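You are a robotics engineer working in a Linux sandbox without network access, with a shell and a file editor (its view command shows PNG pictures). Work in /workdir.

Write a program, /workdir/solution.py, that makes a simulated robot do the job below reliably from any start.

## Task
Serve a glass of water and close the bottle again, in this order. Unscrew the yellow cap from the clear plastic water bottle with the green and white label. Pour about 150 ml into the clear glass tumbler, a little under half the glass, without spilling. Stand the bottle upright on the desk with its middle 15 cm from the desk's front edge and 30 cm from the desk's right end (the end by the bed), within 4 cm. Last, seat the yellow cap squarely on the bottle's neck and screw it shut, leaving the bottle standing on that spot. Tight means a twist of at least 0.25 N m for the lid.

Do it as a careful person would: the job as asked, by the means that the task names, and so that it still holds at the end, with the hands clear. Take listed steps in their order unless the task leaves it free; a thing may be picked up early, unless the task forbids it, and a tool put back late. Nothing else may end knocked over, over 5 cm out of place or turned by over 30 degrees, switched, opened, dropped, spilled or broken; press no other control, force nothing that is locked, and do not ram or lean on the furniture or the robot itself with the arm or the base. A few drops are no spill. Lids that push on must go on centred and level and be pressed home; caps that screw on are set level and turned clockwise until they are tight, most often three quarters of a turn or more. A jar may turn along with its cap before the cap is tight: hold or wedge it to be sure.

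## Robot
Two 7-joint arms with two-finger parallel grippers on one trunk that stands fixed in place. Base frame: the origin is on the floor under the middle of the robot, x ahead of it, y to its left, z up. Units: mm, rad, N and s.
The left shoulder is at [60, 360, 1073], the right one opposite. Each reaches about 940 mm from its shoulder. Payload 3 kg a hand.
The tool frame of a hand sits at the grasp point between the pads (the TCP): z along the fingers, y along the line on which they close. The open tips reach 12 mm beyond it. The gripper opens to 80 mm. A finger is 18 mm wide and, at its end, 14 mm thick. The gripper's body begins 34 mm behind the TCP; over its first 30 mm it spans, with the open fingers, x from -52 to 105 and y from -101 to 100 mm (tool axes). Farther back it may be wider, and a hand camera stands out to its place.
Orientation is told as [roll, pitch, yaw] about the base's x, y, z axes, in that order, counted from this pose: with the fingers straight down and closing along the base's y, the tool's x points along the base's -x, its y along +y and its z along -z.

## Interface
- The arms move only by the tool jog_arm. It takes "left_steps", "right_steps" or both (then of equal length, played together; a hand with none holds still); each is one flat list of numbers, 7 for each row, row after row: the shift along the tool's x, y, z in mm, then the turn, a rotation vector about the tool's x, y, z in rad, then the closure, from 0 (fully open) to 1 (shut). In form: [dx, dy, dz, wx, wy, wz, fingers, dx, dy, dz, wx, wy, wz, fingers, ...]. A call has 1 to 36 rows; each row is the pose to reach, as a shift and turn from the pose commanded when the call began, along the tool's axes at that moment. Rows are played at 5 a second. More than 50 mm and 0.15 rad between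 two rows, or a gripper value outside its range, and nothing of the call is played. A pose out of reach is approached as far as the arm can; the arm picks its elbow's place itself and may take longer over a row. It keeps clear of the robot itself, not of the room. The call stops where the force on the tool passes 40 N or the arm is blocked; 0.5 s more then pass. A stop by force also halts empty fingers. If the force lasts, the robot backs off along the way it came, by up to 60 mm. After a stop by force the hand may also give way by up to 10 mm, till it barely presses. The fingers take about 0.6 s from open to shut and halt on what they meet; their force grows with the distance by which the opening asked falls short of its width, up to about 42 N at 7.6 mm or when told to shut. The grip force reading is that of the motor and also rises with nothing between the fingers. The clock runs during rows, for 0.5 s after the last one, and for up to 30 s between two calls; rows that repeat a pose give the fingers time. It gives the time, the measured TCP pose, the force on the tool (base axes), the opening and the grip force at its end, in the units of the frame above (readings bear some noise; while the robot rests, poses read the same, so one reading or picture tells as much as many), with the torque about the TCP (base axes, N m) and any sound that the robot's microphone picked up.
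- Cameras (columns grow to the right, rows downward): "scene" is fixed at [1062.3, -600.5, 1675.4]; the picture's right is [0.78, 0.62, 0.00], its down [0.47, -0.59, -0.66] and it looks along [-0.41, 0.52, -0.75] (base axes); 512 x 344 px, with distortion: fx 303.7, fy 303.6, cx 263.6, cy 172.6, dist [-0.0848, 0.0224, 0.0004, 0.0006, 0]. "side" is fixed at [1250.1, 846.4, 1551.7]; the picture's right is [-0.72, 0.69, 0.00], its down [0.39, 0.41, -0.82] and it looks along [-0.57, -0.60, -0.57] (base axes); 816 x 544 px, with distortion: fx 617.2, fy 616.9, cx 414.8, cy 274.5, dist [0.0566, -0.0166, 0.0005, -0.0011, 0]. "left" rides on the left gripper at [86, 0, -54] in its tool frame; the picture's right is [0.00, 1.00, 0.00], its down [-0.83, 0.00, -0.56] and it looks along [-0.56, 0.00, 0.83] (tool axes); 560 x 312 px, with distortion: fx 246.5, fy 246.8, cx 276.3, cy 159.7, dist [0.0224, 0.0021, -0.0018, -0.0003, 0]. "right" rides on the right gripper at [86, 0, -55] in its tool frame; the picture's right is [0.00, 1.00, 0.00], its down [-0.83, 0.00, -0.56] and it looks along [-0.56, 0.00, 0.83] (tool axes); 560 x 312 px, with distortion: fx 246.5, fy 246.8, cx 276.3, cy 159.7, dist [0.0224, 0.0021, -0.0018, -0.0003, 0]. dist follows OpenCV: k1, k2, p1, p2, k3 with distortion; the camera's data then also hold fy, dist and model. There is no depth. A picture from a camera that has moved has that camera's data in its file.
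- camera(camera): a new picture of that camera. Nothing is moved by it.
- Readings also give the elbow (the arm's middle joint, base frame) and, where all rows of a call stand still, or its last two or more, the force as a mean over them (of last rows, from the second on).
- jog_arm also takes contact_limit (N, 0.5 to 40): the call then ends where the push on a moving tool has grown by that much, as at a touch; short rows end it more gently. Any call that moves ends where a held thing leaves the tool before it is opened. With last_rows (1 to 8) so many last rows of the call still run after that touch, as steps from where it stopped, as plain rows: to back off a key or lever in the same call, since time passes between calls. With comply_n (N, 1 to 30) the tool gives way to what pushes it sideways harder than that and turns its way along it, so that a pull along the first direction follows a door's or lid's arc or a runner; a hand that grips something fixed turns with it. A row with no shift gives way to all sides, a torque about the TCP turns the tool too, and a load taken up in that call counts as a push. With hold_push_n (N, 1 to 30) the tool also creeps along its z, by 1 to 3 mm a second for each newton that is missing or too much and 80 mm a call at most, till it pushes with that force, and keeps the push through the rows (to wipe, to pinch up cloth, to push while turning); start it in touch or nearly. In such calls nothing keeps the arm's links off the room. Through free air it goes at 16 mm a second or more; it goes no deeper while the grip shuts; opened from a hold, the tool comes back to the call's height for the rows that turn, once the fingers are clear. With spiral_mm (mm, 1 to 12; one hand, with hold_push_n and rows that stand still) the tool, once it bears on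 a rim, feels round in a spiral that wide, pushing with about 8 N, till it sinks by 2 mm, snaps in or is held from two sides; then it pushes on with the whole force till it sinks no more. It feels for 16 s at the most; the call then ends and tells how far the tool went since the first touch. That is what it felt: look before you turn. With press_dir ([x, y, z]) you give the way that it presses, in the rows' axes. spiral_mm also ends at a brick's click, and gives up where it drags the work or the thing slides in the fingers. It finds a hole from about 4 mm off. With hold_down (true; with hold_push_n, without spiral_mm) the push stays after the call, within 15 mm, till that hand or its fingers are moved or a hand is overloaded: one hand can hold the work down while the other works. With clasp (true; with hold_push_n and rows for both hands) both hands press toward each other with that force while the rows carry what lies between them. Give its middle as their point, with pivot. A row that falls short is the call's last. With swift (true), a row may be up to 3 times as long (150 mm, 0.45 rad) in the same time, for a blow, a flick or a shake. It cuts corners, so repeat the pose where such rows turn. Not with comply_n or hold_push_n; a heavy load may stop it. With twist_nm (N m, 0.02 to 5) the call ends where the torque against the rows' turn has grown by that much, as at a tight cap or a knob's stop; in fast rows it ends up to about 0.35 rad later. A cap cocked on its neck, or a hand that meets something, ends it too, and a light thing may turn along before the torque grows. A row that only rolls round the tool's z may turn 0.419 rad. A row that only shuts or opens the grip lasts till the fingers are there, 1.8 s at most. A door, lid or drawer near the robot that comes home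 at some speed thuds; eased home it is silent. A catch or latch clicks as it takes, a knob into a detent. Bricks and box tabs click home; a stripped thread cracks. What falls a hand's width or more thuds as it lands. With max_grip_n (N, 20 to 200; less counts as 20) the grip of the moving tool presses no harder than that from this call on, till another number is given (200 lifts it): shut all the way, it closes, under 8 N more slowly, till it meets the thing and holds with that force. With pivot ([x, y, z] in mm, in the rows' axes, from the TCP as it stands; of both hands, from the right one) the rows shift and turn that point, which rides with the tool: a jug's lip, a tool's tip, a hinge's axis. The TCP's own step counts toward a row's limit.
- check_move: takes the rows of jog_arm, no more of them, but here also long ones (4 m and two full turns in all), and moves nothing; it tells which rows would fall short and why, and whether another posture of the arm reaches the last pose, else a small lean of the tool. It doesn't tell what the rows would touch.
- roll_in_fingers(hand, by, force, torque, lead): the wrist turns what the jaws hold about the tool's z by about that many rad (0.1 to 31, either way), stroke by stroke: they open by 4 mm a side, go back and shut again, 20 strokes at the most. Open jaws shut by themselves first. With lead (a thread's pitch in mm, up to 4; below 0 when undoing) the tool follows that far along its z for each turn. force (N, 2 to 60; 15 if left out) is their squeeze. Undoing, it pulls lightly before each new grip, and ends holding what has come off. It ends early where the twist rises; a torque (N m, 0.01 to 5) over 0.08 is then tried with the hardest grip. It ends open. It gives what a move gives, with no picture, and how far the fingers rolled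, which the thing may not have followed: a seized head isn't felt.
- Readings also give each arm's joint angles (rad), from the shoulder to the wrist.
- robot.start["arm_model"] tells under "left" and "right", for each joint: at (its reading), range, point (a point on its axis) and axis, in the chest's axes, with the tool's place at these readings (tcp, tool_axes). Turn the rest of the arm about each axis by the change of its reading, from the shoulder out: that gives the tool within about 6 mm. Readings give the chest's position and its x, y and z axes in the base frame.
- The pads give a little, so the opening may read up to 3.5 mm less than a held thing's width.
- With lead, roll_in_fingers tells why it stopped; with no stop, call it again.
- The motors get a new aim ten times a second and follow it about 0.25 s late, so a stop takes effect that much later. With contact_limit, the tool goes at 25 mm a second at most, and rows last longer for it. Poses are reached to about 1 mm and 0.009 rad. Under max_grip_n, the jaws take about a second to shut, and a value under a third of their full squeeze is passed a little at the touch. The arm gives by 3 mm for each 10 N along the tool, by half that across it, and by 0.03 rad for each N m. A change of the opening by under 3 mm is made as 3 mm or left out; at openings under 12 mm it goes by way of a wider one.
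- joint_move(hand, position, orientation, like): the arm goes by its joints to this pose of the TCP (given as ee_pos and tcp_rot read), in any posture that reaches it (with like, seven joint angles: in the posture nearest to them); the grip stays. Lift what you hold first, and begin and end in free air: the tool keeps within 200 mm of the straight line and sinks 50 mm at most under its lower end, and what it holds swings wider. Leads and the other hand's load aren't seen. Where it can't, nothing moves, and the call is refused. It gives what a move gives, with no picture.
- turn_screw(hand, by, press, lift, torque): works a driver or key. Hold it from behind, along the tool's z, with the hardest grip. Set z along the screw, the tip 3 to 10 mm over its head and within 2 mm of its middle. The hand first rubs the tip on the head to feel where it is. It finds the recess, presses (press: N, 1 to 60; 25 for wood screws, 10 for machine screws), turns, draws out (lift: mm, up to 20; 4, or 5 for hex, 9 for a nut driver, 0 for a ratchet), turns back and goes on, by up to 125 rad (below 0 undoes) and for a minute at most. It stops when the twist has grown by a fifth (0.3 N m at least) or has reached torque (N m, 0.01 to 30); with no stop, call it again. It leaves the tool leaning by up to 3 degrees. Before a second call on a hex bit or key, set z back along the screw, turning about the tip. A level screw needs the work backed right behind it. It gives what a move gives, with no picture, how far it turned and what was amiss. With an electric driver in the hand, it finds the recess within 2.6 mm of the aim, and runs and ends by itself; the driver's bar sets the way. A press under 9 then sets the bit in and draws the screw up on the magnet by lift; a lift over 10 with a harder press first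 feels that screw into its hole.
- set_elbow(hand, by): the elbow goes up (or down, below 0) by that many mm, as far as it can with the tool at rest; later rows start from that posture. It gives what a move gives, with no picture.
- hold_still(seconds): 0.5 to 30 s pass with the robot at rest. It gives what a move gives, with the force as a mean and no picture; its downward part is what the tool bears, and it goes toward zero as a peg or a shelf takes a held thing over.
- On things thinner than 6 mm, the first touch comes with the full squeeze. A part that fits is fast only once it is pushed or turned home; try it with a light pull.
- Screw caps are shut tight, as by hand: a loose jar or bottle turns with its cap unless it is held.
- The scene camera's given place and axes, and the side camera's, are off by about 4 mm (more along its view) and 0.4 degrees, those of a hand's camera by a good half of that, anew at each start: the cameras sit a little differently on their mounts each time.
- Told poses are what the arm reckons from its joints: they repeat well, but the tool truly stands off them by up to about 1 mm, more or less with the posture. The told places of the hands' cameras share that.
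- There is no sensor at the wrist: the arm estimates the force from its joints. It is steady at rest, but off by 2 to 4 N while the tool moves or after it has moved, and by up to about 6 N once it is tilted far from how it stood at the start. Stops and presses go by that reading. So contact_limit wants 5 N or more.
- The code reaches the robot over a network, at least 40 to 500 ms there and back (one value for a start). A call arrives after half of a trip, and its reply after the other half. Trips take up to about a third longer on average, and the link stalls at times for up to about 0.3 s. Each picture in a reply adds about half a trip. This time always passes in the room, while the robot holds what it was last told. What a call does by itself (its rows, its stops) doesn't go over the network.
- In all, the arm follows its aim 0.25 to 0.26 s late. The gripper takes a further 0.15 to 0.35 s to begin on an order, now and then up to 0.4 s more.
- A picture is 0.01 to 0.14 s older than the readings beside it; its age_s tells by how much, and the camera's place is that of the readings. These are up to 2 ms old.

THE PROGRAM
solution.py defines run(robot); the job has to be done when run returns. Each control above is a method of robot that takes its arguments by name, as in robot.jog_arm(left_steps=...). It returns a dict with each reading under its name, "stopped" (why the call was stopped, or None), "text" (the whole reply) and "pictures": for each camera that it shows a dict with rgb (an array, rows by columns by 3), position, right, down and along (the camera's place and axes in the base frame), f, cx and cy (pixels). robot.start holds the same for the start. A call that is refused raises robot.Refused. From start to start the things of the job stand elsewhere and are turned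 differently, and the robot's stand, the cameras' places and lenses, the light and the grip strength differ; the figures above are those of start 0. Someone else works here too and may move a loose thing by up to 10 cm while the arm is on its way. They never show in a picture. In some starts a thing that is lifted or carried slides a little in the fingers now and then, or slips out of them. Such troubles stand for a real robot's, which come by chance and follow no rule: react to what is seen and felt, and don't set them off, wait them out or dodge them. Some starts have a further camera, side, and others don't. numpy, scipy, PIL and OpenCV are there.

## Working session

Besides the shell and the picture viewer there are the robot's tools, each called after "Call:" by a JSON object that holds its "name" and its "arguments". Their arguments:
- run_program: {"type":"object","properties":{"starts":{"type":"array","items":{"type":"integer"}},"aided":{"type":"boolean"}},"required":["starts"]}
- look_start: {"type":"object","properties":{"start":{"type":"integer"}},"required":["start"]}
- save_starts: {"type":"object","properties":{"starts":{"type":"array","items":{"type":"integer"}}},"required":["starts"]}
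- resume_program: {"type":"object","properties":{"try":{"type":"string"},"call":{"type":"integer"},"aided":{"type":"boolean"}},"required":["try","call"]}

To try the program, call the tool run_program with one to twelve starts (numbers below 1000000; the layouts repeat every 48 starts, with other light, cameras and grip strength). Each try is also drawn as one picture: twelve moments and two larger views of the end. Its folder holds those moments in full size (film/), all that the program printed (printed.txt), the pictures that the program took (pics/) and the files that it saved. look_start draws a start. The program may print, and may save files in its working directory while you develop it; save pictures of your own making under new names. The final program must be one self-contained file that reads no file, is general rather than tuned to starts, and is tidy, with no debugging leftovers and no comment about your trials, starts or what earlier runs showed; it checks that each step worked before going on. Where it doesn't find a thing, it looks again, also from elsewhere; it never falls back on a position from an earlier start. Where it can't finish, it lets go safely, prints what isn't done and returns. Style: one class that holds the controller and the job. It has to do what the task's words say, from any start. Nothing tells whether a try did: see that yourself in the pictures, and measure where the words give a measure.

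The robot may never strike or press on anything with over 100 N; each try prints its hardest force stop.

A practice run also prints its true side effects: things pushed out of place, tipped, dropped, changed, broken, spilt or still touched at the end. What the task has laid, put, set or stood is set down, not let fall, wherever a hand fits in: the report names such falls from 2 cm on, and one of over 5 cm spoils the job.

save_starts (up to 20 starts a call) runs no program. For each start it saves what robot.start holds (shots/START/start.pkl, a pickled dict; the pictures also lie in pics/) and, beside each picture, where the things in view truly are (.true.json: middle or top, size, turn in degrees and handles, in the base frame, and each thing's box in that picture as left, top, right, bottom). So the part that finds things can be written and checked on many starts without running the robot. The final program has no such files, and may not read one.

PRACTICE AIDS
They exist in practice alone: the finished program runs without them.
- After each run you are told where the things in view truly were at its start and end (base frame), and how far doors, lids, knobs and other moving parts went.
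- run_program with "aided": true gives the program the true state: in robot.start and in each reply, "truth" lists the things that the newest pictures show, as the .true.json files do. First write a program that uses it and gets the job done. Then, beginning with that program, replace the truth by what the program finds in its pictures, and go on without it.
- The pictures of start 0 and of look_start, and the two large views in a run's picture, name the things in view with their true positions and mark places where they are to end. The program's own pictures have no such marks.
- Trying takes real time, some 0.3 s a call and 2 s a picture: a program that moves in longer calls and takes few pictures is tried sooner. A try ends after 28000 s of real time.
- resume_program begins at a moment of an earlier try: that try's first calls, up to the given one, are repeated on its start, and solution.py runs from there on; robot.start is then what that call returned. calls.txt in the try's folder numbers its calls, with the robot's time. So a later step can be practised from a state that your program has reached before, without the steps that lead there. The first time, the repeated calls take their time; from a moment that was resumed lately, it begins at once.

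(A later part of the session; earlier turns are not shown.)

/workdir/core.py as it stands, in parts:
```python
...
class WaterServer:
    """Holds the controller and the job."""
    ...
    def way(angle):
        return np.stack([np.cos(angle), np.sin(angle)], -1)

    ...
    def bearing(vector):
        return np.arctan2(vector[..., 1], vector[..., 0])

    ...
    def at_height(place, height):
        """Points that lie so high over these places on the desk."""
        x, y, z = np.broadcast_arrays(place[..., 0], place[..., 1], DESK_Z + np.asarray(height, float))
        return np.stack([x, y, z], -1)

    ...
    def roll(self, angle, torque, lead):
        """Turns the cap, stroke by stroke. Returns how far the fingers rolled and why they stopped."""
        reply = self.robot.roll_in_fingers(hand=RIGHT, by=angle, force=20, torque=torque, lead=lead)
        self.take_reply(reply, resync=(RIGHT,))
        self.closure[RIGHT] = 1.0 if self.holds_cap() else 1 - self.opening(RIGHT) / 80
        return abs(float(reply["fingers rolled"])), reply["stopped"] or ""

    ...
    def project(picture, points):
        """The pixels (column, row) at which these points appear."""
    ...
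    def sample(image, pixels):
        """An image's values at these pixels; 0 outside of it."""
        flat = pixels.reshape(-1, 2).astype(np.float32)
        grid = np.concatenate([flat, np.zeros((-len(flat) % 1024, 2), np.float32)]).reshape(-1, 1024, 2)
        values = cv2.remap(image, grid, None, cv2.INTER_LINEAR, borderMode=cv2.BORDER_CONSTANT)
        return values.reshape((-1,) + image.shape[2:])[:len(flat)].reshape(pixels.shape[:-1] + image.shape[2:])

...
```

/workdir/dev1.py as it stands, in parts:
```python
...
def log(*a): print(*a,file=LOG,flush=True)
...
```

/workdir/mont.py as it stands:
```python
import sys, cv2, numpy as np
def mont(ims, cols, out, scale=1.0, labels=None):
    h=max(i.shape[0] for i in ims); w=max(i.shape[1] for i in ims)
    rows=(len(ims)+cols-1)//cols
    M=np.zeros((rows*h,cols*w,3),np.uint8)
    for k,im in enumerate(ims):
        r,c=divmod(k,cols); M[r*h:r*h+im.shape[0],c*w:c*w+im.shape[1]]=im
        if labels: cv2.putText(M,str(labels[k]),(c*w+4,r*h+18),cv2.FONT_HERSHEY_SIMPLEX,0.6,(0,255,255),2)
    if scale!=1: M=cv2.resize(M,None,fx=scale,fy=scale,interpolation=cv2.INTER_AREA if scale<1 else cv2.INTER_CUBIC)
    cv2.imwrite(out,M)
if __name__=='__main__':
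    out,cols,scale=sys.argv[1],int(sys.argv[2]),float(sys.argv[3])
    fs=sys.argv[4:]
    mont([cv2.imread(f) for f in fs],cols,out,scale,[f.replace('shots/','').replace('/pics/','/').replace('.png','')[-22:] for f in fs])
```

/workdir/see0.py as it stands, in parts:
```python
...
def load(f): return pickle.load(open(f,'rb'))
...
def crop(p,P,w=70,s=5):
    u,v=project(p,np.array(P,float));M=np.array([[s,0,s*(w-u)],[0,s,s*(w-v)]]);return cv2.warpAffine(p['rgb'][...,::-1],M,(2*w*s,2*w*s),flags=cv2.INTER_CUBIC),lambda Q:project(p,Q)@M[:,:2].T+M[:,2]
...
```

View /workdir/view/a.png

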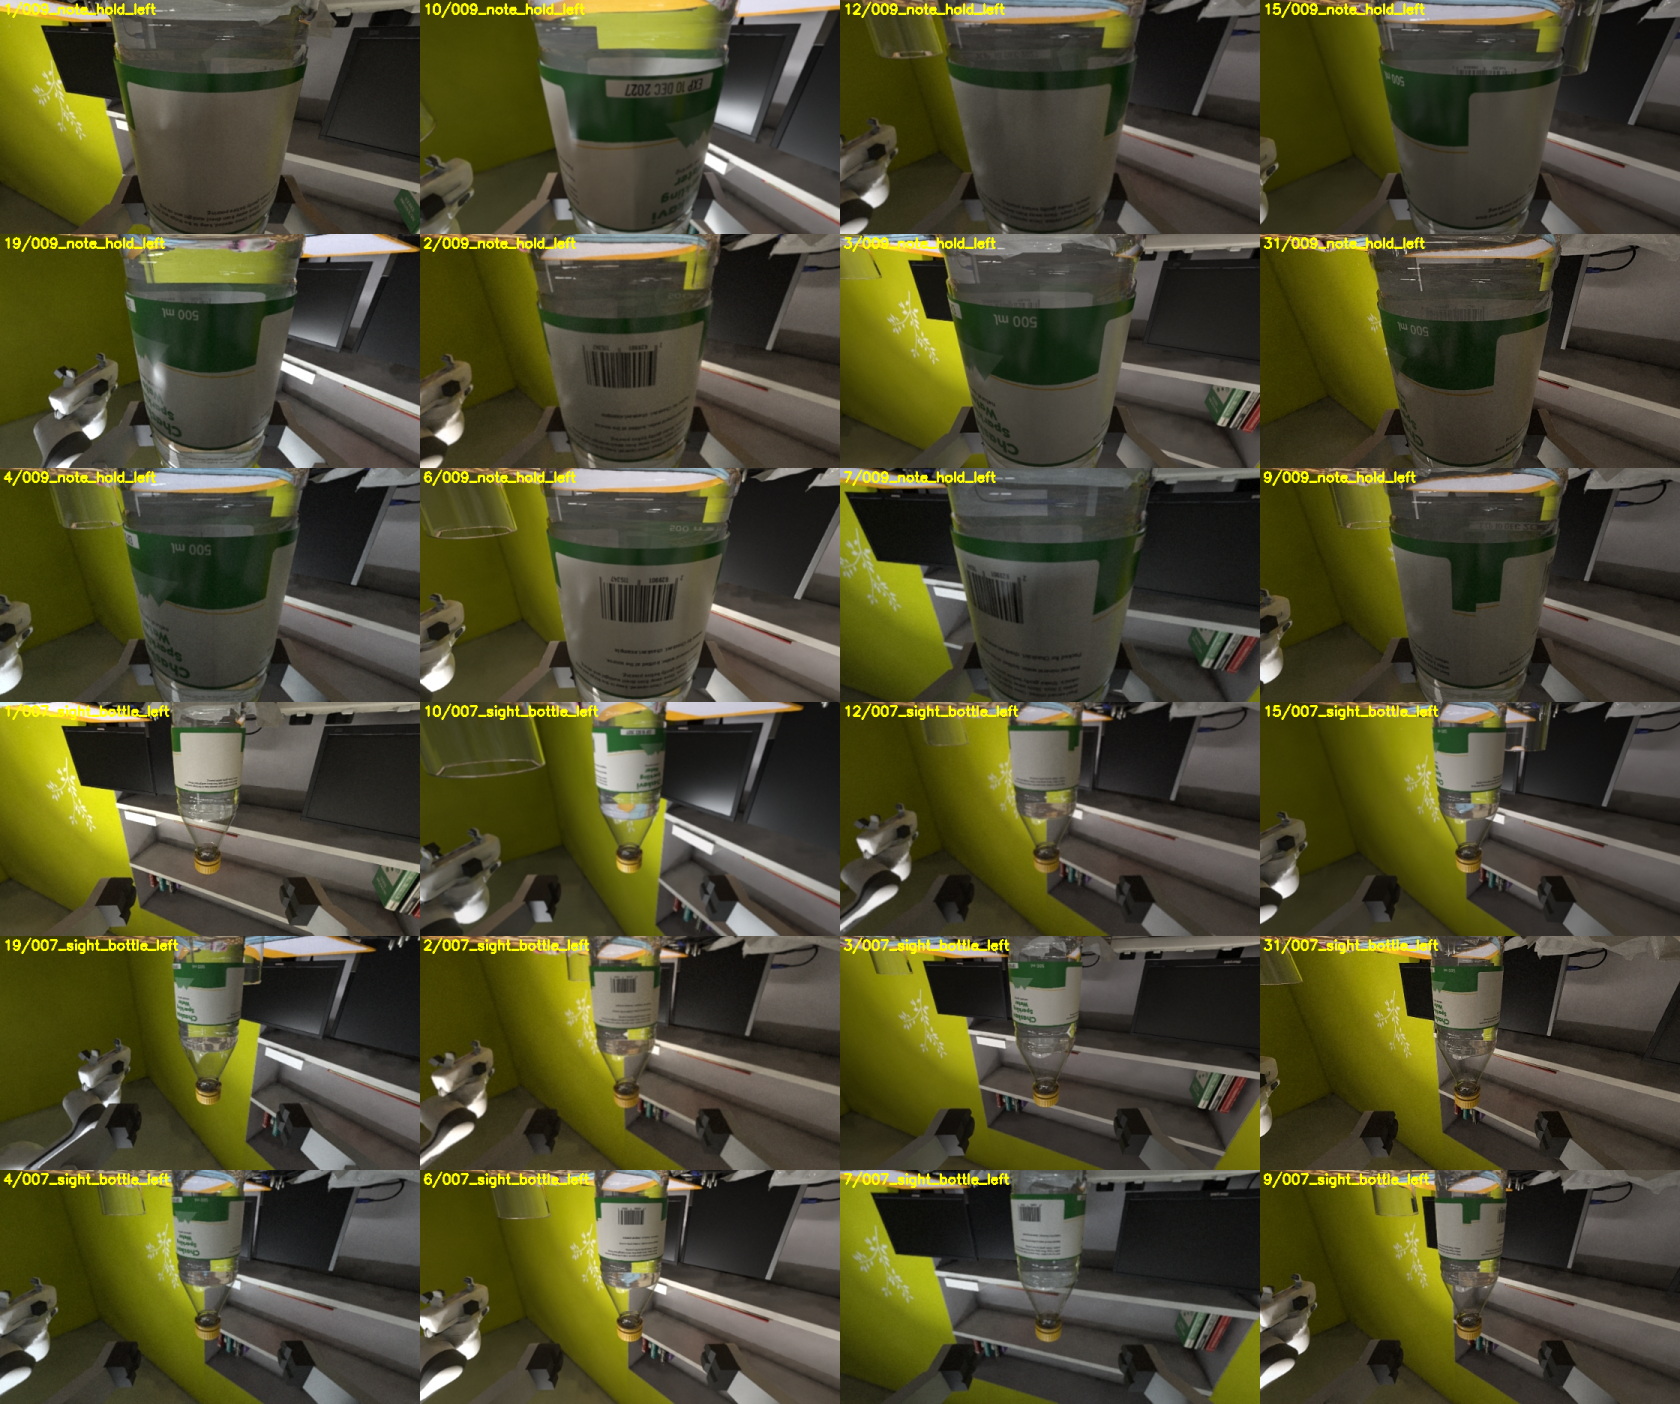

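```bash
cd /workdir && grep -n -B3 -A3 "left the tool" runs/009_start8/log.txt runs/010_*/log.txt | cut -c1-330; grep -n "SLIDE" runs/0*/log.txt; cat runs/010_start6/log.txt | cut -c1-250 | head -20; cat runs/010_start31/printed.txt
```

```text
runs/009_start8/log.txt-9-   t 76.6 fingers rolled: -6.632 | strokes: 3 | stopped: it has come off its thread and is still held L [722.8, 22.7, 912.0] 57.7 R [725.0, 19.7, 1002.9] 31.0
runs/009_start8/log.txt-10-neck 79.2 [   0.    0. -126.] [0.2 0.6 5.3] 0 0.3 [725.  20. 886.] 0
runs/009_start8/log.txt-11-neck 80.5 [   0.    0. -152.] [0.2 0.1 4.4] 0 0.3 [725.  20. 886.] 0
runs/009_start8/log.txt:12:   t 86.8 heard: thud | stopped in row 26 (right hand): the held thing left the tool; the commanded pose is now the measured one L [722.7, 22.9, 912.0] 57.7 R [760.2, -253.4, 1010.8] 25.4
runs/009_start8/log.txt-13-Traceback (most recent call last):
runs/009_start8/log.txt-14-  File "solution.py", line 741, in run
runs/009_start8/log.txt-15-    try: Aided(robot).serve();print('finished')
--
runs/009_start8/log.txt-22-    ~~~~~~~~~~~^^^^^^^^^^^^^
runs/009_start8/log.txt-23-  File "solution.py", line 289, in travel
runs/009_start8/log.txt-24-    raise RuntimeError(f"the {hand} hand did not arrive ({stopped or 'out of reach'})")
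runs/009_start8/log.txt:25:RuntimeError: the right hand did not arrive (stopped in row 26 (right hand): the held thing left the tool; the commanded pose is now the measured one)
runs/009_start8/log.txt-26-
--
runs/010_start31/log.txt-50-find 210.6 [ 764. -375.  786.] 0 [ 763.9 -374.7  829.6]
runs/010_start31/log.txt-51-find 214.0 [ 764. -375.  786.] 0 [ 764.1 -375.2  793.2]
runs/010_start31/log.txt-52-neck 216.8 [  5. 199. 100.] [-0.   0.3  6.3] 0 0.3 [ 769. -176.  887.] 2
runs/010_start31/log.txt:53:   t 220.5 heard: thud | stopped in row 10 (right hand): the held thing left the tool; the commanded pose is now the measured one L [768.3, -176.7, 911.9] 55.7 R [766.3, -293.7, 1013.7] 3.7
runs/010_start31/log.txt-54-find 222.2 [ 769. -322.  786.] 0 [ 766.5 -293.8 1013.9]
runs/010_start31/log.txt-55-!! CAP MOVED [ 764. -375.] [ 769. -322.  786.]
runs/010_start31/log.txt-56-find 225.5 [ 769. -322.  786.] 0 [ 769.  -321.8  939.6]
--
runs/010_start6/log.txt-1-hold 32.5 [0.3 0.4 0.5] 0 0.2 59.0 12.2
runs/010_start6/log.txt-2-chk  35.0 [  0.5   0.5 -20.3] 0 0.1 51.7 [0.02, 0.44, 0.01, 2.14, 2.28, 1.02, -2.73]
runs/010_start6/log.txt-3-!! SLIDE 20.30004659337007
runs/010_start6/log.txt:4:   t 38.5 heard: thud | stopped in row 13 (left hand): the held thing left the tool; the commanded pose is now the measured one L [617.7, 77.8, 931.6] 51.7 R [599.4, -380.1, 1093.0] 80.1
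runs/010_start6/log.txt-5-chk  38.5 [ -39.   -60.9 -195.9] 141 0.2 51.7 [0.18, 0.36, 0.14, 2.28, 2.4, 1.0, -2.84]
runs/010_start6/log.txt-6-!! SLIDE 216.1581904584155
runs/010_start6/log.txt-7-   t 40.1 heard: thud, thud, thud L [617.9, 77.9, 932.1] 79.8 R [599.3, -380.1, 1093.0] 80.1
--
runs/010_start9/log.txt-8-cap  52.5 [674. -35. 990.] 0 [674. -35. 887.] 0 [673.  -34.2 995. ]
runs/010_start9/log.txt-9-   t 76.3 fingers rolled: -6.807 | strokes: 3 | stopped: it has come off its thread and is still held L [672.6, -32.2, 912.1] 57.8 R [674.3, -35.4, 1003.7] 30.7
runs/010_start9/log.txt-10-neck 79.1 [   0.    0. -141.] [0.3 0.1 6. ] 0 0.2 [674. -35. 887.] 0
runs/010_start9/log.txt:11:   t 82.2 stopped in row 13 (right hand): the held thing left the tool; the commanded pose is now the measured one L [672.6, -32.2, 912.1] 57.8 R [743.4, -301.7, 835.3] 20.8
runs/010_start9/log.txt-12-find 85.2 [ 738. -263.  786.] 0 [ 742.4 -302.   895.8]
runs/010_start9/log.txt-13-chk  90.5 [ 0.2 -0.1  0.2] 0 0.1 57.8 [0.26, 0.59, 0.23, 1.9, 2.35, 0.83, -2.78]
runs/010_start9/log.txt-14-chk  92.5 [-0.4 -0.8 -0.1] 0 0.1 57.8 [0.29, 0.51, 0.21, 2.02, 2.79, 0.81, -3.04]
runs/010_start12/log.txt:4:!! SLIDE 5.695269039560685
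runs/010_start31/log.txt:44:!! SLIDE 3.278022263633389
runs/010_start6/log.txt:3:!! SLIDE 20.30004659337007
runs/010_start6/log.txt:6:!! SLIDE 216.1581904584155
hold 32.5 [0.3 0.4 0.5] 0 0.2 59.0 12.2
chk  35.0 [  0.5   0.5 -20.3] 0 0.1 51.7 [0.02, 0.44, 0.01, 2.14, 2.28, 1.02, -2.73]
!! SLIDE 20.30004659337007
   t 38.5 heard: thud | stopped in row 13 (left hand): the held thing left the tool; the commanded pose is now the measured one L [617.7, 77.8, 931.6] 51.7 R [599.4, -380.1, 1093.0] 80.1
chk  38.5 [ -39.   -60.9 -195.9] 141 0.2 51.7 [0.18, 0.36, 0.14, 2.28, 2.4, 1.0, -2.84]
!! SLIDE 216.1581904584155
   t 40.1 heard: thud, thud, thud L [617.9, 77.9, 932.1] 79.8 R [599.3, -380.1, 1093.0] 80.1
!! BOTTLE MOVED [713. 237.] [164. 383.] 40.1 90
Traceback (most recent call last):
  File "solution.py", line 907, in run
    try: Aided(robot).serve();print('finished')
         ~~~~~~~~~~~~~~~~~~^^
  File "solution.py", line 823, in serve
    self.open_bottle()
    ~~~~~~~~~~~~~~~~^^
  File "solution.py", line 759, in open_bottle
    self.carry(place, heading)
    ~~~~~~~~~~^^^^^^^^^^^^^^^^
  File "solution.py", line 699, in carry
    self.retake_bottle()
finished
```

```bash
cd /workdir && cat runs/011_start6/printed.txt; head -40 runs/010_start6/calls.txt | cut -c1-200; grep -h "chk \|hold " runs/010_start12/log.txt runs/010_start31/log.txt runs/009_start8/log.txt | cut -c1-60
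```

```text
start 34.4 open 57.2 N 17.2 Fz -1.1 [0.3 0.5 0.6] 0 0.3
grip20 36.7 open 57.2 N 16.9 Fz -1.43 [0.3 0.5 0.6] 0 0.3
up6 39.0 open 57.2 N 17.0 Fz -3.99 [ 0.4 -0.1 -0.1] 0 0.3
up20 42.4 open 50.7 N 17.3 Fz 1.29 [  0.4   0.3 -21. ] 0 0.1
up1 44.7 open 50.7 N 17.5 Fz -4.63 [  0.4   0.3 -20.4] 0 0.2
up1 46.2 open 50.7 N 16.5 Fz -4.61 [  0.4   0.4 -20.4] 0 0.2
open 48.9 open 79.8 N 0.1 Fz -1.4 [  0.2   0.3 -22.5] 0 0.2
open 50.4 open 79.8 N 0.1 Fz -1.42 [  0.1   0.3 -22.5] 0 0.1
grip25 55.5 open 56.4 N 22.4 Fz -0.15 [0.5 0.2 0.7] 0 0.0
up6 57.8 open 56.4 N 22.2 Fz -5.24 [ 0.1 -0.2 -0.4] 0 0.1
up20 60.4 open 56.4 N 22.1 Fz -5.64 [0.  0.5 0. ] 0 0.1
up1 63.4 open 56.4 N 22.6 Fz -4.25 [ 0.3 -0.1  0.1] 0 0.1
up1 64.9 open 56.4 N 22.3 Fz -4.25 [ 0.3 -0.1  0.1] 0 0.1
open 67.8 open 79.6 N 0.0 Fz -1.86 [ 0.3 -0.1 -1.8] 0 0.1
open 69.2 open 79.6 N 0.1 Fz -1.84 [ 0.3 -0.1 -1.9] 0 0.1
grip28 74.0 open 56.2 N 26.2 Fz -0.5 [0.4 0.  0.4] 0 0.0
grip32 76.4 open 56.2 N 25.7 Fz -0.54 [0.4 0.  0.4] 0 0.0
grip36 78.8 open 56.2 N 25.8 Fz -0.57 [0.5 0.1 0.4] 0 0.0
grip40 81.6 open 55.4 N 34.9 Fz -0.6 [0.5 0.  0.4] 0 0.0
grip50 84.4 open 54.6 N 45.9 Fz -0.51 [ 0.5 -0.   0.4] 0 0.0
1 1.2 s jog_arm
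2 1.4 s camera
3 2.8 s jog_arm
4 3.0 s camera
5 5.7 s jog_arm
6 5.8 s camera
7 7.6 s jog_arm
8 13.7 s jog_arm
9 13.8 s camera
10 17.4 s jog_arm
11 17.6 s camera
12 20.3 s jog_arm
13 24.6 s joint_move
14 24.7 s camera
15 26.9 s jog_arm
16 27.0 s camera
17 28.5 s jog_arm
18 28.7 s camera
19 30.6 s jog_arm
20 32.5 s jog_arm
21 32.6 s camera
22 32.9 s camera
23 35.0 s jog_arm
24 35.3 s camera
25 38.5 s jog_arm
26 38.6 s camera
27 40.1 s jog_arm
28 40.3 s camera
hold 41.6 [-0.1  0.1  0. ] 0 0.3 56.8 14.5
chk  44.5 [ 0.5  0.1 -0.7] 0 0.3 55.8 [-0.04, 0.31, -0.0, 2.
chk  52.8 [-0.4 -0.1 -5.7] 1 0.3 55.6 [0.49, 0.88, 0.26, 1.3
chk  59.6 [-1.4  1.2  0.1] 0 0.2 79.6 [0.49, 0.92, 0.26, 1.3
hold 63.1 [-1.4  0.7  0.6] 0 0.1 55.8 17.3
chk  114.5 [-1.6  0.2 -0.2] 0 0.1 55.6 [0.49, 0.88, 0.26, 1.
chk  119.9 [-1.7  0.   0.1] 0 0.4 55.6 [0.14, 0.64, 0.13, 1.
chk  125.8 [-1.3  0.2  0.3] 56 56.2 55.8 [0.22, 0.78, 0.04, 
chk  175.9 [-1.4 -0.3 -0.4] 0 0.2 55.6 [0.13, 0.65, 0.13, 1.
chk  183.0 [-1.6 -0.2 -0.1] 0 0.2 55.6 [0.13, 0.65, 0.13, 1.
chk  191.0 [-1.5  0.5  0. ] 0 0.1 55.6 [0.48, 1.17, 0.18, 0.
chk  197.6 [-2.   0.3 -0.4] 0 0.1 79.6 [0.48, 1.22, 0.18, 0.
hold 201.3 [-1.7 -0.   0.3] 0 0.2 55.6 17.3
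hold 40.7 [ 0.2 -0.5  0.4] 0 0.2 57.3 17.0
chk  43.6 [-0.3 -0.7 -0.2] 0 0.2 57.3 [-0.1, 0.46, -0.01, 2.
chk  54.0 [ 0.5 -1.1 -0.4] 0 0.3 57.0 [0.48, 0.89, 0.27, 1.3
chk  60.8 [ 1.8  3.2 -0.2] 0 0.3 79.8 [0.49, 0.92, 0.26, 1.3
hold 63.9 [1.7 0.3 0. ] 1 0.3 57.4 16.8
chk  115.7 [ 1.9  0.2 -0.3] 1 0.3 57.0 [0.49, 0.88, 0.27, 1.
chk  121.5 [1.7 0.2 0.3] 1 0.4 57.0 [0.12, 0.59, 0.14, 1.92,
chk  128.0 [ 3.   0.4 -2.5] 55 56.1 56.6 [0.21, 0.72, 0.05, 
chk  181.5 [ 2.5  0.6 -2.3] 0 0.6 56.2 [0.11, 0.59, 0.15, 1.
chk  188.1 [ 2.1  0.1 -3.3] 0 0.6 56.2 [0.11, 0.59, 0.15, 1.
chk  196.1 [ 2.   0.4 -2. ] 3 0.5 55.2 [0.47, 1.09, 0.24, 1.
chk  202.8 [-3.   2.3 -0.5] 0 0.4 80.0 [0.46, 1.13, 0.25, 1.
hold 205.5 [-3.7  1.2  0.6] 2 0.3 56.6 16.4
hold 31.1 [ 0.4 -0.2  1. ] 0 0.3 58.7 15.7
chk  32.6 [0.4 0.3 0.6] 0 0.2 58.6 [0.23, 0.53, 0.01, 2.0, 2
chk  35.4 [ 1.1  0.5 -1.7] 0 0.2 58.0 [0.32, 0.62, 0.06, 1.8
hold 43.3 [0.4 0.8 0.2] 0 0.1 58.4 14.1
```

```bash
cd /workdir && cat > p3.py <<'E'
from see0 import *
import core,time
from core import *
from mont import mont
W=WaterServer.__new__(WaterServer)
np.set_printoptions(precision=2,suppress=True,linewidth=220)
def ridge(p,grey,places,R=39.,h=92.,n=40,cl=.12,px=2.2,bright=0.6):
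    u=W.way(np.arange(n)*2*np.pi/n)
    on=W.project(p,W.at_height(places[:,None]+R*u,h))
    t=np.roll(on,1,1)-np.roll(on,-1,1);nrm=t[...,::-1]*[1,-1];nrm*=px/np.maximum(np.linalg.norm(nrm,axis=-1,keepdims=True),1e-6)
    a,b,c=(W.sample(grey,on+k*nrm) for k in(-1,0,1))
    ok=(a>1)&(c>1)&(b>1)
    v=np.maximum(np.minimum(a,c)-b,bright*(b-np.maximum(a,c)))
    return (np.clip(v/cl,-0.3,1)*ok).mean(1)
if __name__=='__main__':
  for kw in (dict(),dict(bright=0),dict(bright=1),dict(cl=.06),dict(cl=.2),dict(px=1.6),dict(px=3),dict(R=38),dict(R=40)):
    out=[]
    for f in sorted(glob.glob('runs/010_*/*survey_*.pkl')+glob.glob('runs/010_*/*close_*.pkl')):
        d=load(f);p=d['pic'];c=np.array(d['truth']['front desk strip']['top'][:2])-[135,665];g=np.array(d['truth']['tumbler']['centre'][:2])
        grey=np.log(cv2.GaussianBlur(p['rgb'].astype(np.float32).mean(2),(0,0),.6)+15)
        P=np.array(list(itertools.product(np.arange(30,270,2.),np.arange(150,900,2.))))+c
        s=ridge(p,grey,P,**kw);near=np.linalg.norm(P-g,axis=1)<10
        out.append((s[near].max(),s[~near].max(),*(P[near][s[near].argmax()]-g)))
        if not kw: print(f[9:],np.array(out[-1]))
    out=np.array(out);print(kw,'wrong',(out[:,0]<out[:,1]).sum(),'ratio',np.percentile(out[:,0]/out[:,1],[10,25,50]),flush=True)
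E
time python3 p3.py
```

```text
start1/001_survey_right.pkl [ 0.2   0.25  0.   -8.  ]
start1/002_survey_left.pkl [ 0.19  0.32  0.   -6.  ]
start1/004_close_right.pkl [ 0.58  0.29  4.   -2.  ]
start1/005_close_right.pkl [ 0.51  0.44  0.   -4.  ]
start10/001_survey_right.pkl [ 0.87  0.35 -3.   -1.  ]
start10/002_survey_left.pkl [ 0.44  0.29 -1.    3.  ]
start10/004_close_right.pkl [ 0.89  0.4   1.   -1.  ]
start10/005_close_right.pkl [ 0.54  0.38 -1.   -1.  ]
start12/001_survey_right.pkl [0.61 0.22 2.   0.  ]
start12/002_survey_left.pkl [ 0.64  0.26 -4.   -2.  ]
start12/004_close_right.pkl [0.51 0.3  0.   0.  ]
start12/005_close_right.pkl [0.69 0.41 2.   0.  ]
start15/001_survey_right.pkl [ 0.55  0.34 -2.    1.  ]
start15/002_survey_left.pkl [0.32 0.34 4.   1.  ]
start15/004_close_right.pkl [0.26 0.36 2.   1.  ]
start15/005_close_right.pkl [ 0.25  0.33  4.   -3.  ]
start19/001_survey_right.pkl [ 0.28  0.24 -1.    2.  ]
start19/002_survey_left.pkl [ 0.55  0.3  -1.    4.  ]
start19/004_close_right.pkl [ 0.38  0.32 -3.   -2.  ]
start19/005_close_right.pkl [ 0.45  0.32 -3.    2.  ]
start2/001_survey_right.pkl [ 0.68  0.29  1.   -2.  ]
start2/002_survey_left.pkl [0.48 0.26 3.   2.  ]
start2/004_close_right.pkl [0.48 0.38 1.   2.  ]
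start2/005_close_right.pkl [0.38 0.33 3.   0.  ]
start3/001_survey_right.pkl [ 0.55  0.24 -5.   -2.  ]
start3/002_survey_left.pkl [ 0.74  0.29 -1.   -4.  ]
start3/004_close_right.pkl [ 0.71  0.25 -3.   -2.  ]
start3/005_close_right.pkl [ 0.4   0.27 -3.    0.  ]
start31/001_survey_right.pkl [ 0.88  0.31 -1.   -2.  ]
start31/002_survey_left.pkl [0.71 0.36 3.   2.  ]
start31/004_close_right.pkl [0.61 0.38 3.   0.  ]
start31/005_close_right.pkl [ 0.55  0.51  1.   -2.  ]
start4/001_survey_right.pkl [ 0.77  0.33 -2.   -1.  ]
start4/002_survey_left.pkl [0.56 0.32 0.   1.  ]
start4/004_close_right.pkl [ 0.59  0.35  0.   -1.  ]
start4/005_close_right.pkl [ 0.46  0.3  -2.   -1.  ]
start6/001_survey_right.pkl [ 0.61  0.31  1.   -1.  ]
start6/002_survey_left.pkl [0.64 0.27 1.   3.  ]
start6/004_close_right.pkl [ 0.43  0.34 -3.   -3.  ]
start6/005_close_right.pkl [ 0.58  0.47 -1.    1.  ]
start7/001_survey_right.pkl [ 0.31  0.24 -1.   -4.  ]
start7/002_survey_left.pkl [ 0.35  0.29 -1.    2.  ]
start7/004_close_right.pkl [ 0.32  0.28 -3.    0.  ]
start7/005_close_right.pkl [ 0.33  0.39 -3.    0.  ]
start9/001_survey_right.pkl [ 0.57  0.35 -6.    2.  ]
start9/002_survey_left.pkl [ 0.66  0.31 -2.    6.  ]
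start9/004_close_right.pkl [ 0.4   0.49  0.   -6.  ]
start9/005_close_right.pkl [ 0.35  0.44 -6.    2.  ]
{} wrong 8 ratio [0.83 1.17 1.57]
{'bright': 0} wrong 4 ratio [1.02 1.18 1.55]
{'bright': 1} wrong 9 ratio [0.84 1.06 1.45]
{'cl': 0.06} wrong 12 ratio [0.89 1.   1.44]
{'cl': 0.2} wrong 8 ratio [0.9  1.23 1.71]
{'px': 1.6} wrong 8 ratio [0.83 1.28 1.65]
{'px': 3} wrong 10 ratio [0.87 1.09 1.39]
{'R': 38} wrong 7 ratio [0.94 1.18 1.69]
{'R': 40} wrong 10 ratio [0.84 1.05 1.26]
real	1m27.079s
user	1m24.501s
sys	0m6.582s
```

```bash
cd /workdir && cat > p4.py <<'E'
from see0 import *
from mont import mont
import sys
ims=[];lab=[]
fs=[]
for p in sys.argv[1].split(','): fs+=sorted(glob.glob('runs/'+p))
for f in fs[eval(sys.argv[2]) if len(sys.argv)>2 else slice(None)]:
    d=load(f);p=d['pic'];g=np.array(d['truth']['tumbler']['centre']);D=np.linalg.norm(p['position']-g)
    w=int(75*246/D*1.15);im,_=crop(p,g,w,4);ims.append(cv2.resize(im,(280,280),interpolation=cv2.INTER_AREA));lab.append(f.split('start')[1][:7]+f' {D:.0f}')
mont(ims,6,'view/a.png',1,lab)
E
python3 p4.py '010_*/*close_*.pkl'
```

```text
(no output)
```

View /workdir/view/a.png

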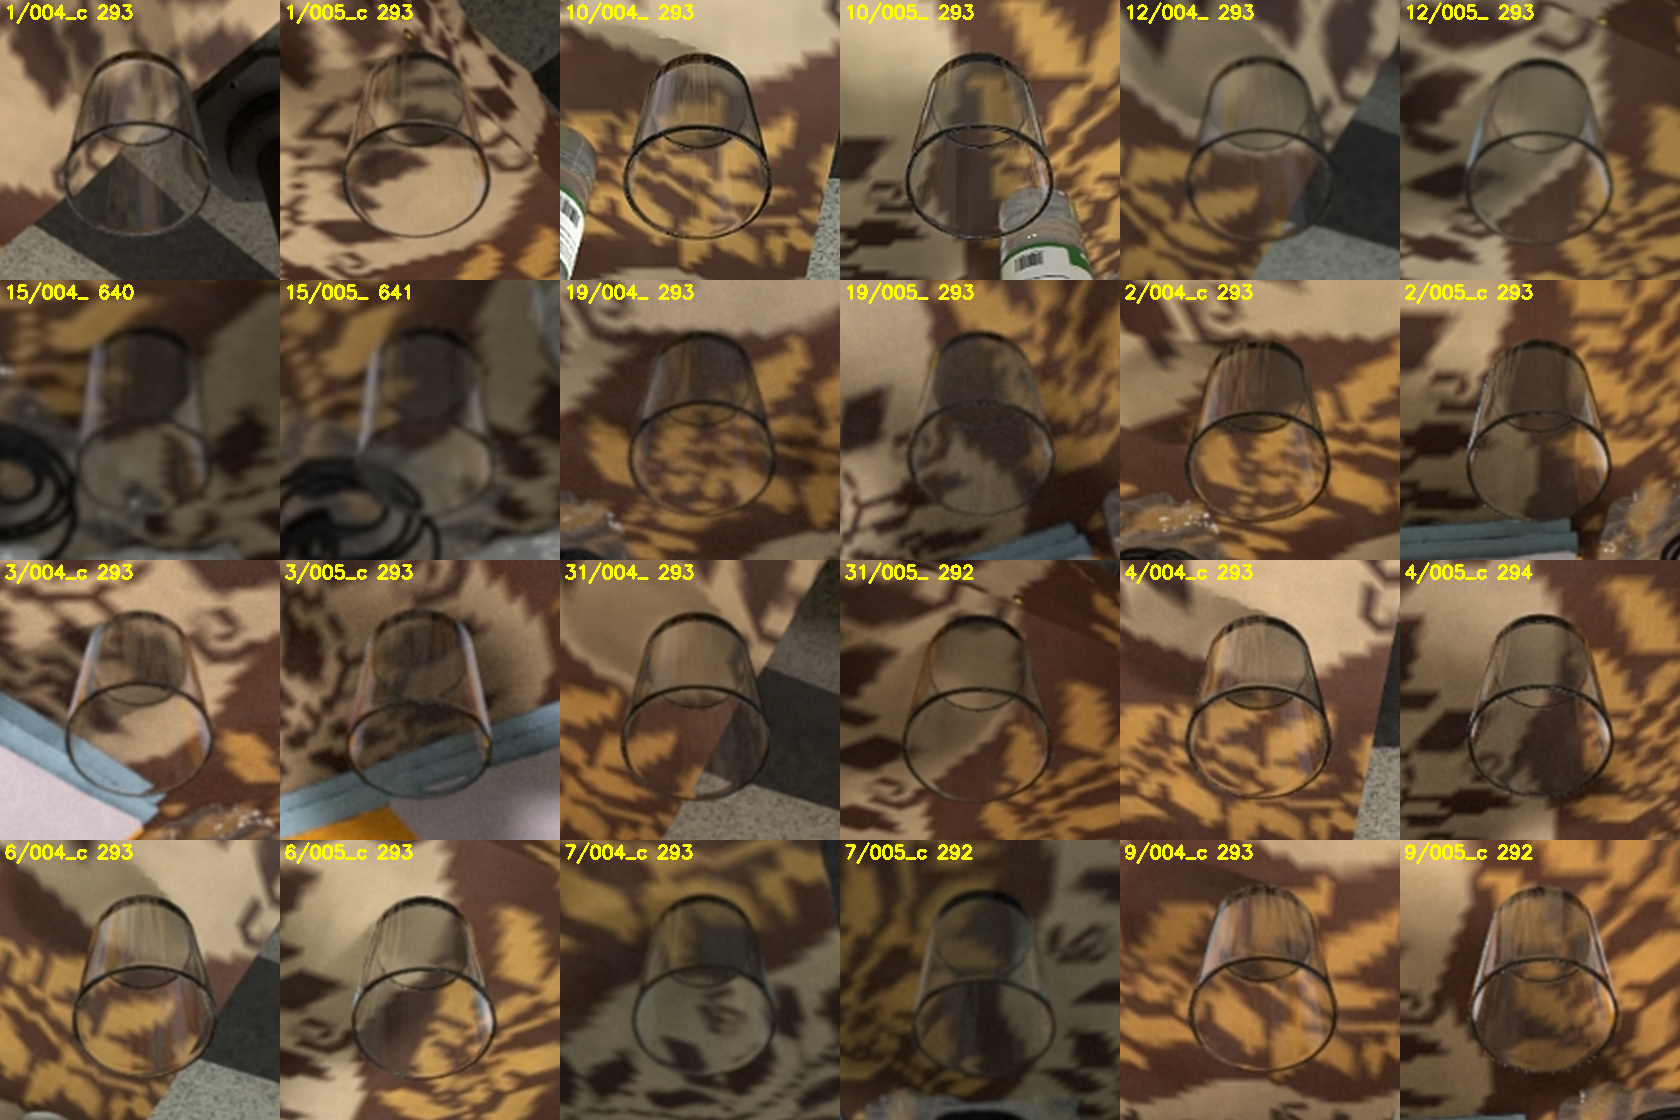

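```bash
cd /workdir && cat > p5.py <<'E'
from p3 import *
acc=[];acc2=[]
for f in sorted(glob.glob('runs/010_*/*close_*.pkl')):
    d=load(f);p=d['pic'];g=np.array(d['truth']['tumbler']['centre'][:2])
    if np.linalg.norm(p['position'][:2]-g)>300: continue
    L=np.log(p['rgb'].astype(np.float32)+15)
    P=g+np.array(list(itertools.product(np.arange(-7,7,.5),repeat=2)));s=ridge(p,cv2.GaussianBlur(L[...,0],(0,0),.6),P,bright=0,cl=.3,n=80);g=P[s.argmax()]
    b=W.bearing(g-p['position'][:2]);X,Y=np.meshgrid(np.arange(-60,140,.33),np.arange(-60,60,.33),indexing='ij')
    Q=g+X[...,None]*W.way(b)+Y[...,None]*W.way(b+np.pi/2);Q=g+(X[...,None]-70)*W.way(b)+Y[...,None]*W.way(b+np.pi/2)
    acc.append(W.sample(L,W.project(p,W.at_height(Q,92))))
    a=b+np.radians(np.arange(0,360,2.));r=np.arange(24,50,.1)
    acc2.append([W.sample(L,W.project(p,W.at_height(g+r[:,None,None]*W.way(a),h))) for h in(92,0,10)])
A=np.mean(acc,0);A=A-cv2.GaussianBlur(A,(0,0),20);B=np.mean(acc2,0);B=B-B.mean(1,keepdims=True)
S=np.std(acc,0)
mont([np.clip(128+400*A[...,::-1],0,255).astype(np.uint8),np.clip(128+400*np.vstack(B[:2])[...,::-1],0,255).astype(np.uint8).repeat(2,1),np.clip(128+400*B[2][...,::-1],0,255).astype(np.uint8).repeat(2,1)],3,'view/a.png',1.4)
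for k,sl in((0,slice(None)),(0,slice(70,110)),(0,slice(0,20)),(1,slice(65,115)),(2,slice(0,25))):
    for c in(0,2): print(k,sl,c,B[k][::10,sl,c].mean(1))
E
python3 p5.py
```

```text
0 slice(None, None, None) 0 [ 0.06  0.06  0.05  0.04  0.05  0.05  0.05  0.05  0.06  0.06  0.06  0.05  0.   -0.12 -0.28 -0.32 -0.17 -0.03  0.02  0.03  0.04  0.04  0.04  0.04  0.04  0.05]
0 slice(None, None, None) 2 [ 0.04  0.04  0.03  0.03  0.03  0.04  0.04  0.05  0.05  0.06  0.07  0.07  0.05 -0.07 -0.25 -0.3  -0.14  0.    0.03  0.02  0.02  0.02  0.02  0.02  0.02  0.02]
0 slice(70, 110, None) 0 [ 0.08  0.06  0.02 -0.   -0.    0.01  0.02  0.03  0.03  0.03  0.03  0.03  0.   -0.12 -0.35 -0.48 -0.25  0.01  0.09  0.1   0.1   0.1   0.11  0.11  0.11  0.11]
0 slice(70, 110, None) 2 [ 0.03  0.02 -0.02 -0.05 -0.04 -0.02 -0.01 -0.01 -0.01 -0.01 -0.01  0.    0.02 -0.07 -0.32 -0.47 -0.21  0.09  0.14  0.13  0.13  0.13  0.13  0.13  0.13  0.13]
0 slice(0, 20, None) 0 [ 0.03  0.03  0.03  0.04  0.05  0.06  0.07  0.07  0.07  0.05  0.03  0.01 -0.03 -0.1  -0.16 -0.17 -0.1  -0.03  0.    0.01  0.01  0.01  0.01  0.01  0.01  0.01]
0 slice(0, 20, None) 2 [ 0.02  0.02  0.02  0.03  0.05  0.06  0.07  0.08  0.07  0.05  0.04  0.03 -0.   -0.09 -0.18 -0.18 -0.09 -0.01  0.02  0.01  0.   -0.01 -0.01 -0.01 -0.    0.  ]
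1 slice(65, 115, None) 0 [-0.02 -0.04 -0.09 -0.2  -0.37 -0.54 -0.63 -0.6  -0.44 -0.19  0.03  0.14  0.17  0.19  0.19  0.2   0.2   0.21  0.21  0.21  0.2   0.2   0.2   0.21  0.22  0.22]
1 slice(65, 115, None) 2 [ 0.04  0.03 -0.01 -0.11 -0.29 -0.48 -0.61 -0.62 -0.47 -0.2   0.04  0.14  0.16  0.16  0.16  0.17  0.17  0.18  0.18  0.18  0.18  0.18  0.18  0.19  0.19  0.2 ]
2 slice(0, 25, None) 0 [-0.1  -0.1  -0.1  -0.1  -0.1  -0.1  -0.12 -0.18 -0.24 -0.23 -0.14 -0.04  0.03  0.07  0.08  0.09  0.1   0.1   0.11  0.11  0.12  0.12  0.13  0.13  0.13  0.14]
2 slice(0, 25, None) 2 [-0.07 -0.08 -0.08 -0.07 -0.06 -0.06 -0.08 -0.15 -0.25 -0.25 -0.13 -0.01  0.06  0.09  0.09  0.08  0.08  0.08  0.08  0.09  0.09  0.09  0.09  0.1   0.1   0.1 ]
```

View /workdir/view/a.png

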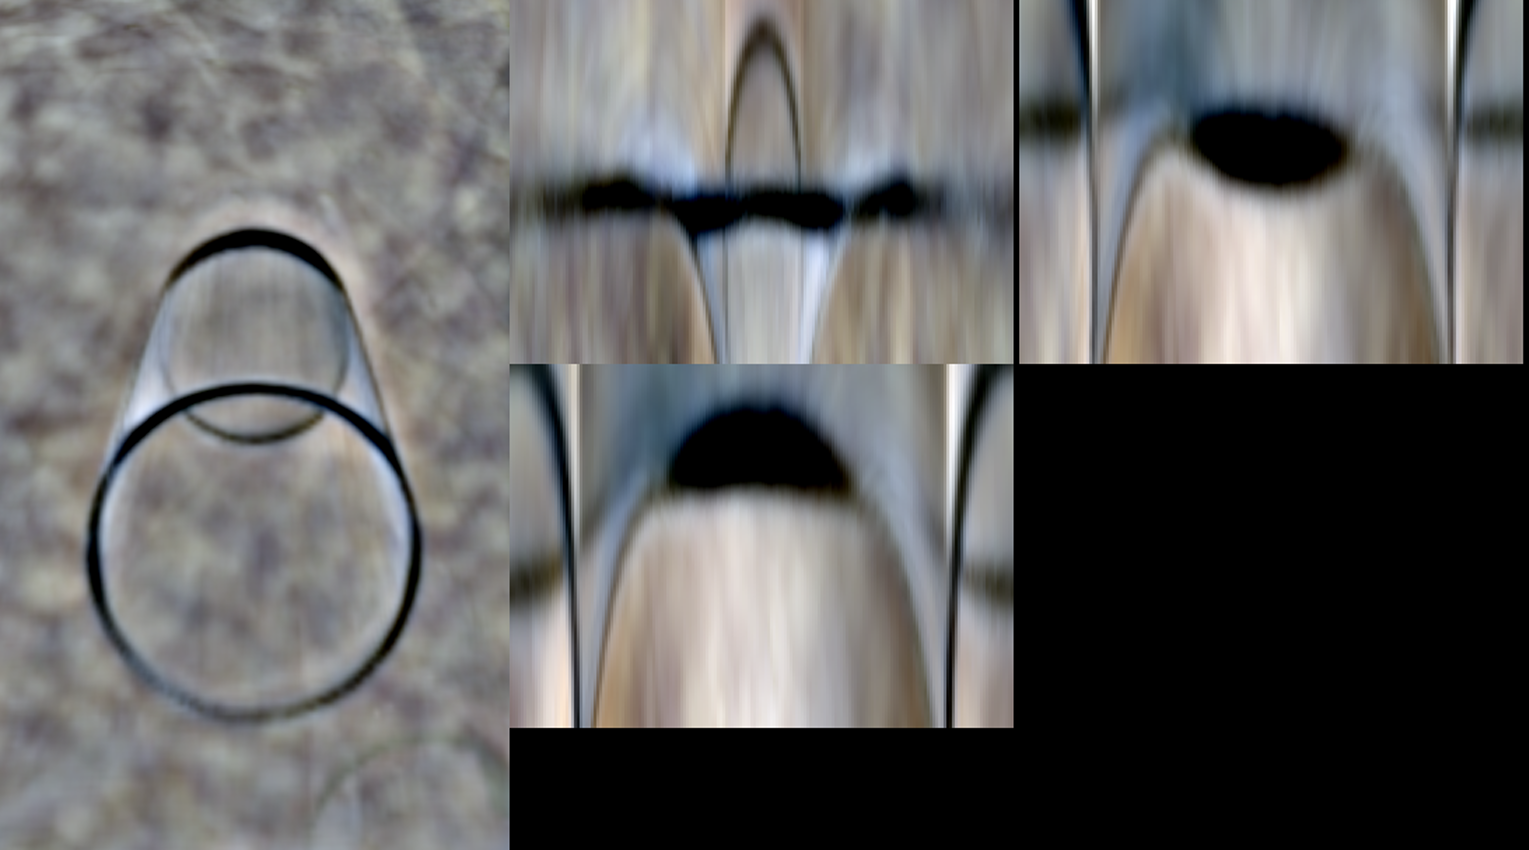

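```bash
cd /workdir && cat > p6.py <<'E'
from p3 import *
import json,sys
def curves(p,places):
    b=W.bearing(places-p['position'][:2])[:,None]
    arc=lambda a,r,h:W.project(p,W.at_height(places[:,None]+r*W.way(b+np.radians(a)),h))
    return arc(np.linspace(0,360,49),38.7,92),arc(np.linspace(130,230,11),30.6,0),arc(np.linspace(-45,45,9),32.5,10)
def resp(p,grey,places,px=2.2,mm=2.4):
    out=[];sc=p['f']/np.maximum((W.at_height(places,60)-p['position'])@p['along'],50)
    for on,k in zip(curves(p,places),(1,1.4,1)):
        t=np.gradient(on,axis=1);nrm=t[...,::-1]*[1,-1];nrm*=np.hypot(px*.7,mm*k*sc)[:,None,None]/np.maximum(np.linalg.norm(nrm,axis=-1,keepdims=True),1e-6)
        a,b,c=(W.sample(grey,on+j*nrm) for j in(-1,0,1));ok=(a>1)&(c>1)&(b>1)
        out.append(((a-b)*ok,(c-b)*ok))
    return out
def score(R,mode=0,cl=.15,neg=.5,w=(1,.25,.1)):
    s=0
    for (a,c),k in zip(R,w):
        v=np.minimum(a,c) if mode==0 else (a+c)/2 if mode==1 else np.minimum(a,c)*.75+.25*np.maximum(a,c) if mode==2 else np.clip(a,-cl,cl)/2+np.clip(c,-cl,cl)/2
        s=s+k*np.clip(v/cl,-neg,1).mean(1)
    return s/sum(w)
def data():
    for f in sorted(glob.glob('runs/010_*/*survey_*.pkl')+glob.glob('runs/010_*/*close_*.pkl')+glob.glob('runs/010_*/*check_glass*.pkl')):
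        d=load(f);yield f[9:],d['pic'],np.array(d['truth']['front desk strip']['top'][:2])-[135,665],np.array(d['truth']['tumbler']['centre'][:2])
if __name__=='__main__':
    D=[]
    loc=np.array(list(itertools.product(np.arange(-1.5,1.6,.75),repeat=2)))
    for f,p,c,g in data():
        uv=W.project(p,W.at_height(g,60))
        if not(20<uv[0]<540 and 15<uv[1]<290): continue
        grey=np.log(cv2.GaussianBlur(p['rgb'][...,0].astype(np.float32),(0,0),.6)+15)
        X,Y=np.arange(30,270,2.),np.arange(150,900,2.);P=np.stack(np.meshgrid(X,Y,indexing='ij'),-1).reshape(-1,2)+c
        s=score(resp(p,grey,P),2);S=s.reshape(len(X),-1);pk=np.flatnonzero((S==ndimage.maximum_filter(S,7)).ravel()&(np.linalg.norm(P-g,axis=1)>12));pk=pk[np.argsort(-s[pk])[:60]]
        near=np.flatnonzero(np.linalg.norm(P-g,axis=1)<10);C=P[np.append(near[s[near].argmax()],pk)]
        D.append((f,p,g,(C[:,None]+loc).reshape(-1,2)))
    pickle.dump(D,open('/tmp/gl.pkl','wb'))
E
time python3 p6.py; cat > p7.py <<'E'
from p6 import *
D=load('/tmp/gl.pkl')
def ev(ch=(1,0,0),blur=.6,off=15,px=2.2,mm=2.4,show=False,**kw):
    o=[]
    for f,p,g,C in D:
        im=p['rgb'].astype(np.float32)@np.float32(ch)
        grey=np.log((cv2.GaussianBlur(im,(0,0),blur) if blur else im)+off);s=score(resp(p,grey,C,px,mm),**kw).reshape(-1,25);k=s[0].argmax();s=s.max(1);o.append((s[0],s[1:].max(),np.median(s[1:])))
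        if show: print(f,np.array(o[-1]),C[k]-g,round(np.linalg.norm(p['position']-W.at_height(g,50))))
    o=np.array(o);m=(o[:,0]-o[:,1])/np.std(o[:,1]);print(ch,blur,off,px,mm,kw,'wrong',(m<0).sum(),len(m),'margin',np.percentile(m,[5,10,25,50]),'neg',np.percentile(o[:,1],[50,95,100]),'pos',np.percentile(o[:,0],[5,10,50]))
if __name__=='__main__':
  for mode in(0,1,2,3): ev(mode=mode)
  for kw in (dict(ch=(.33,.33,.33)),dict(ch=(0,0,1)),dict(blur=0),dict(blur=.9),dict(off=40),dict(px=1.5),dict(px=3),dict(mm=1.6),dict(mm=3.2),dict(cl=.08),dict(cl=.25),dict(neg=1),dict(neg=0),dict(w=(1,0,0)),dict(w=(1,.5,.2)),dict(w=(1,.3,0))): ev(**{'mode':2,**kw})
E
time python3 p7.py
```

```text
(1, 0, 0) 0.6 15 2.2 2.4 {'mode': 0} wrong 57 114 margin [-4.24 -3.76 -2.33  0.03] neg [0.13 0.22 0.3 ] pos [-0.09 -0.04  0.15]
(1, 0, 0) 0.6 15 2.2 2.4 {'mode': 1} wrong 59 114 margin [-3.28 -2.8  -1.76 -0.16] neg [0.5  0.65 0.73] pos [0.23 0.28 0.53]
(1, 0, 0) 0.6 15 2.2 2.4 {'mode': 2} wrong 52 114 margin [-3.36 -2.9  -1.96  0.26] neg [0.27 0.4  0.47] pos [0.03 0.09 0.31]
(1, 0, 0) 0.6 15 2.2 2.4 {'mode': 3} wrong 46 114 margin [-4.08 -3.08 -1.42  1.13] neg [0.34 0.43 0.5 ] pos [0.18 0.22 0.4 ]
(0.33, 0.33, 0.33) 0.6 15 2.2 2.4 {'mode': 2} wrong 56 114 margin [-3.46 -3.05 -1.83  0.08] neg [0.28 0.43 0.48] pos [0.03 0.07 0.31]
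(0, 0, 1) 0.6 15 2.2 2.4 {'mode': 2} wrong 59 114 margin [-3.74 -3.15 -1.78 -0.09] neg [0.3  0.46 0.49] pos [0.   0.06 0.34]
(1, 0, 0) 0 15 2.2 2.4 {'mode': 2} wrong 53 114 margin [-2.85 -2.61 -1.66  0.5 ] neg [0.33 0.47 0.53] pos [0.08 0.13 0.39]
(1, 0, 0) 0.9 15 2.2 2.4 {'mode': 2} wrong 54 114 margin [-4.45 -3.66 -2.44  0.14] neg [0.22 0.31 0.42] pos [-0.04  0.02  0.26]
(1, 0, 0) 0.6 40 2.2 2.4 {'mode': 2} wrong 54 114 margin [-3.19 -2.86 -1.87  0.27] neg [0.24 0.38 0.45] pos [0.02 0.08 0.27]
(1, 0, 0) 0.6 15 1.5 2.4 {'mode': 2} wrong 52 114 margin [-2.72 -2.42 -1.55  0.4 ] neg [0.22 0.33 0.46] pos [-0.02  0.02  0.28]
(1, 0, 0) 0.6 15 3 2.4 {'mode': 2} wrong 54 114 margin [-4.07 -3.15 -2.19  0.15] neg [0.32 0.47 0.5 ] pos [0.07 0.12 0.35]
(1, 0, 0) 0.6 15 2.2 1.6 {'mode': 2} wrong 57 114 margin [-2.96 -2.69 -1.83  0.01] neg [0.22 0.38 0.45] pos [-0.01  0.06  0.25]
(1, 0, 0) 0.6 15 2.2 3.2 {'mode': 2} wrong 55 114 margin [-3.85 -3.23 -2.01  0.21] neg [0.33 0.44 0.48] pos [0.05 0.11 0.35]
(1, 0, 0) 0.6 15 2.2 2.4 {'mode': 2, 'cl': 0.08} wrong 52 114 margin [-3.95 -3.05 -2.14  0.43] neg [0.34 0.47 0.57] pos [0.07 0.15 0.4 ]
(1, 0, 0) 0.6 15 2.2 2.4 {'mode': 2, 'cl': 0.25} wrong 54 114 margin [-3.22 -2.72 -1.81  0.14] neg [0.2  0.35 0.43] pos [-0.01  0.04  0.21]
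(1, 0, 0) 0.6 15 2.2 2.4 {'mode': 2, 'neg': 1} wrong 59 114 margin [-3.66 -3.52 -2.38 -0.24] neg [0.22 0.37 0.43] pos [-0.05 -0.01  0.23]
(1, 0, 0) 0.6 15 2.2 2.4 {'mode': 2, 'neg': 0} wrong 53 114 margin [-3.24 -2.55 -1.46  0.59] neg [0.42 0.51 0.58] pos [0.23 0.27 0.46]
(1, 0, 0) 0.6 15 2.2 2.4 {'mode': 2, 'w': (1, 0, 0)} wrong 63 114 margin [-3.82 -3.26 -2.56 -0.64] neg [0.35 0.6  0.68] pos [-0.    0.04  0.3 ]
(1, 0, 0) 0.6 15 2.2 2.4 {'mode': 2, 'w': (1, 0.5, 0.2)} wrong 52 114 margin [-4.11 -3.79 -1.93  0.51] neg [0.3  0.4  0.45] pos [0.   0.1  0.33]
(1, 0, 0) 0.6 15 2.2 2.4 {'mode': 2, 'w': (1, 0.3, 0)} wrong 59 114 margin [-3.4  -3.08 -2.29 -0.14] neg [0.3  0.42 0.52] pos [0.03 0.08 0.3 ]
real	0m52.573s
user	0m44.312s
sys	0m10.889s

real	0m30.908s
user	0m27.801s
sys	0m3.290s
```

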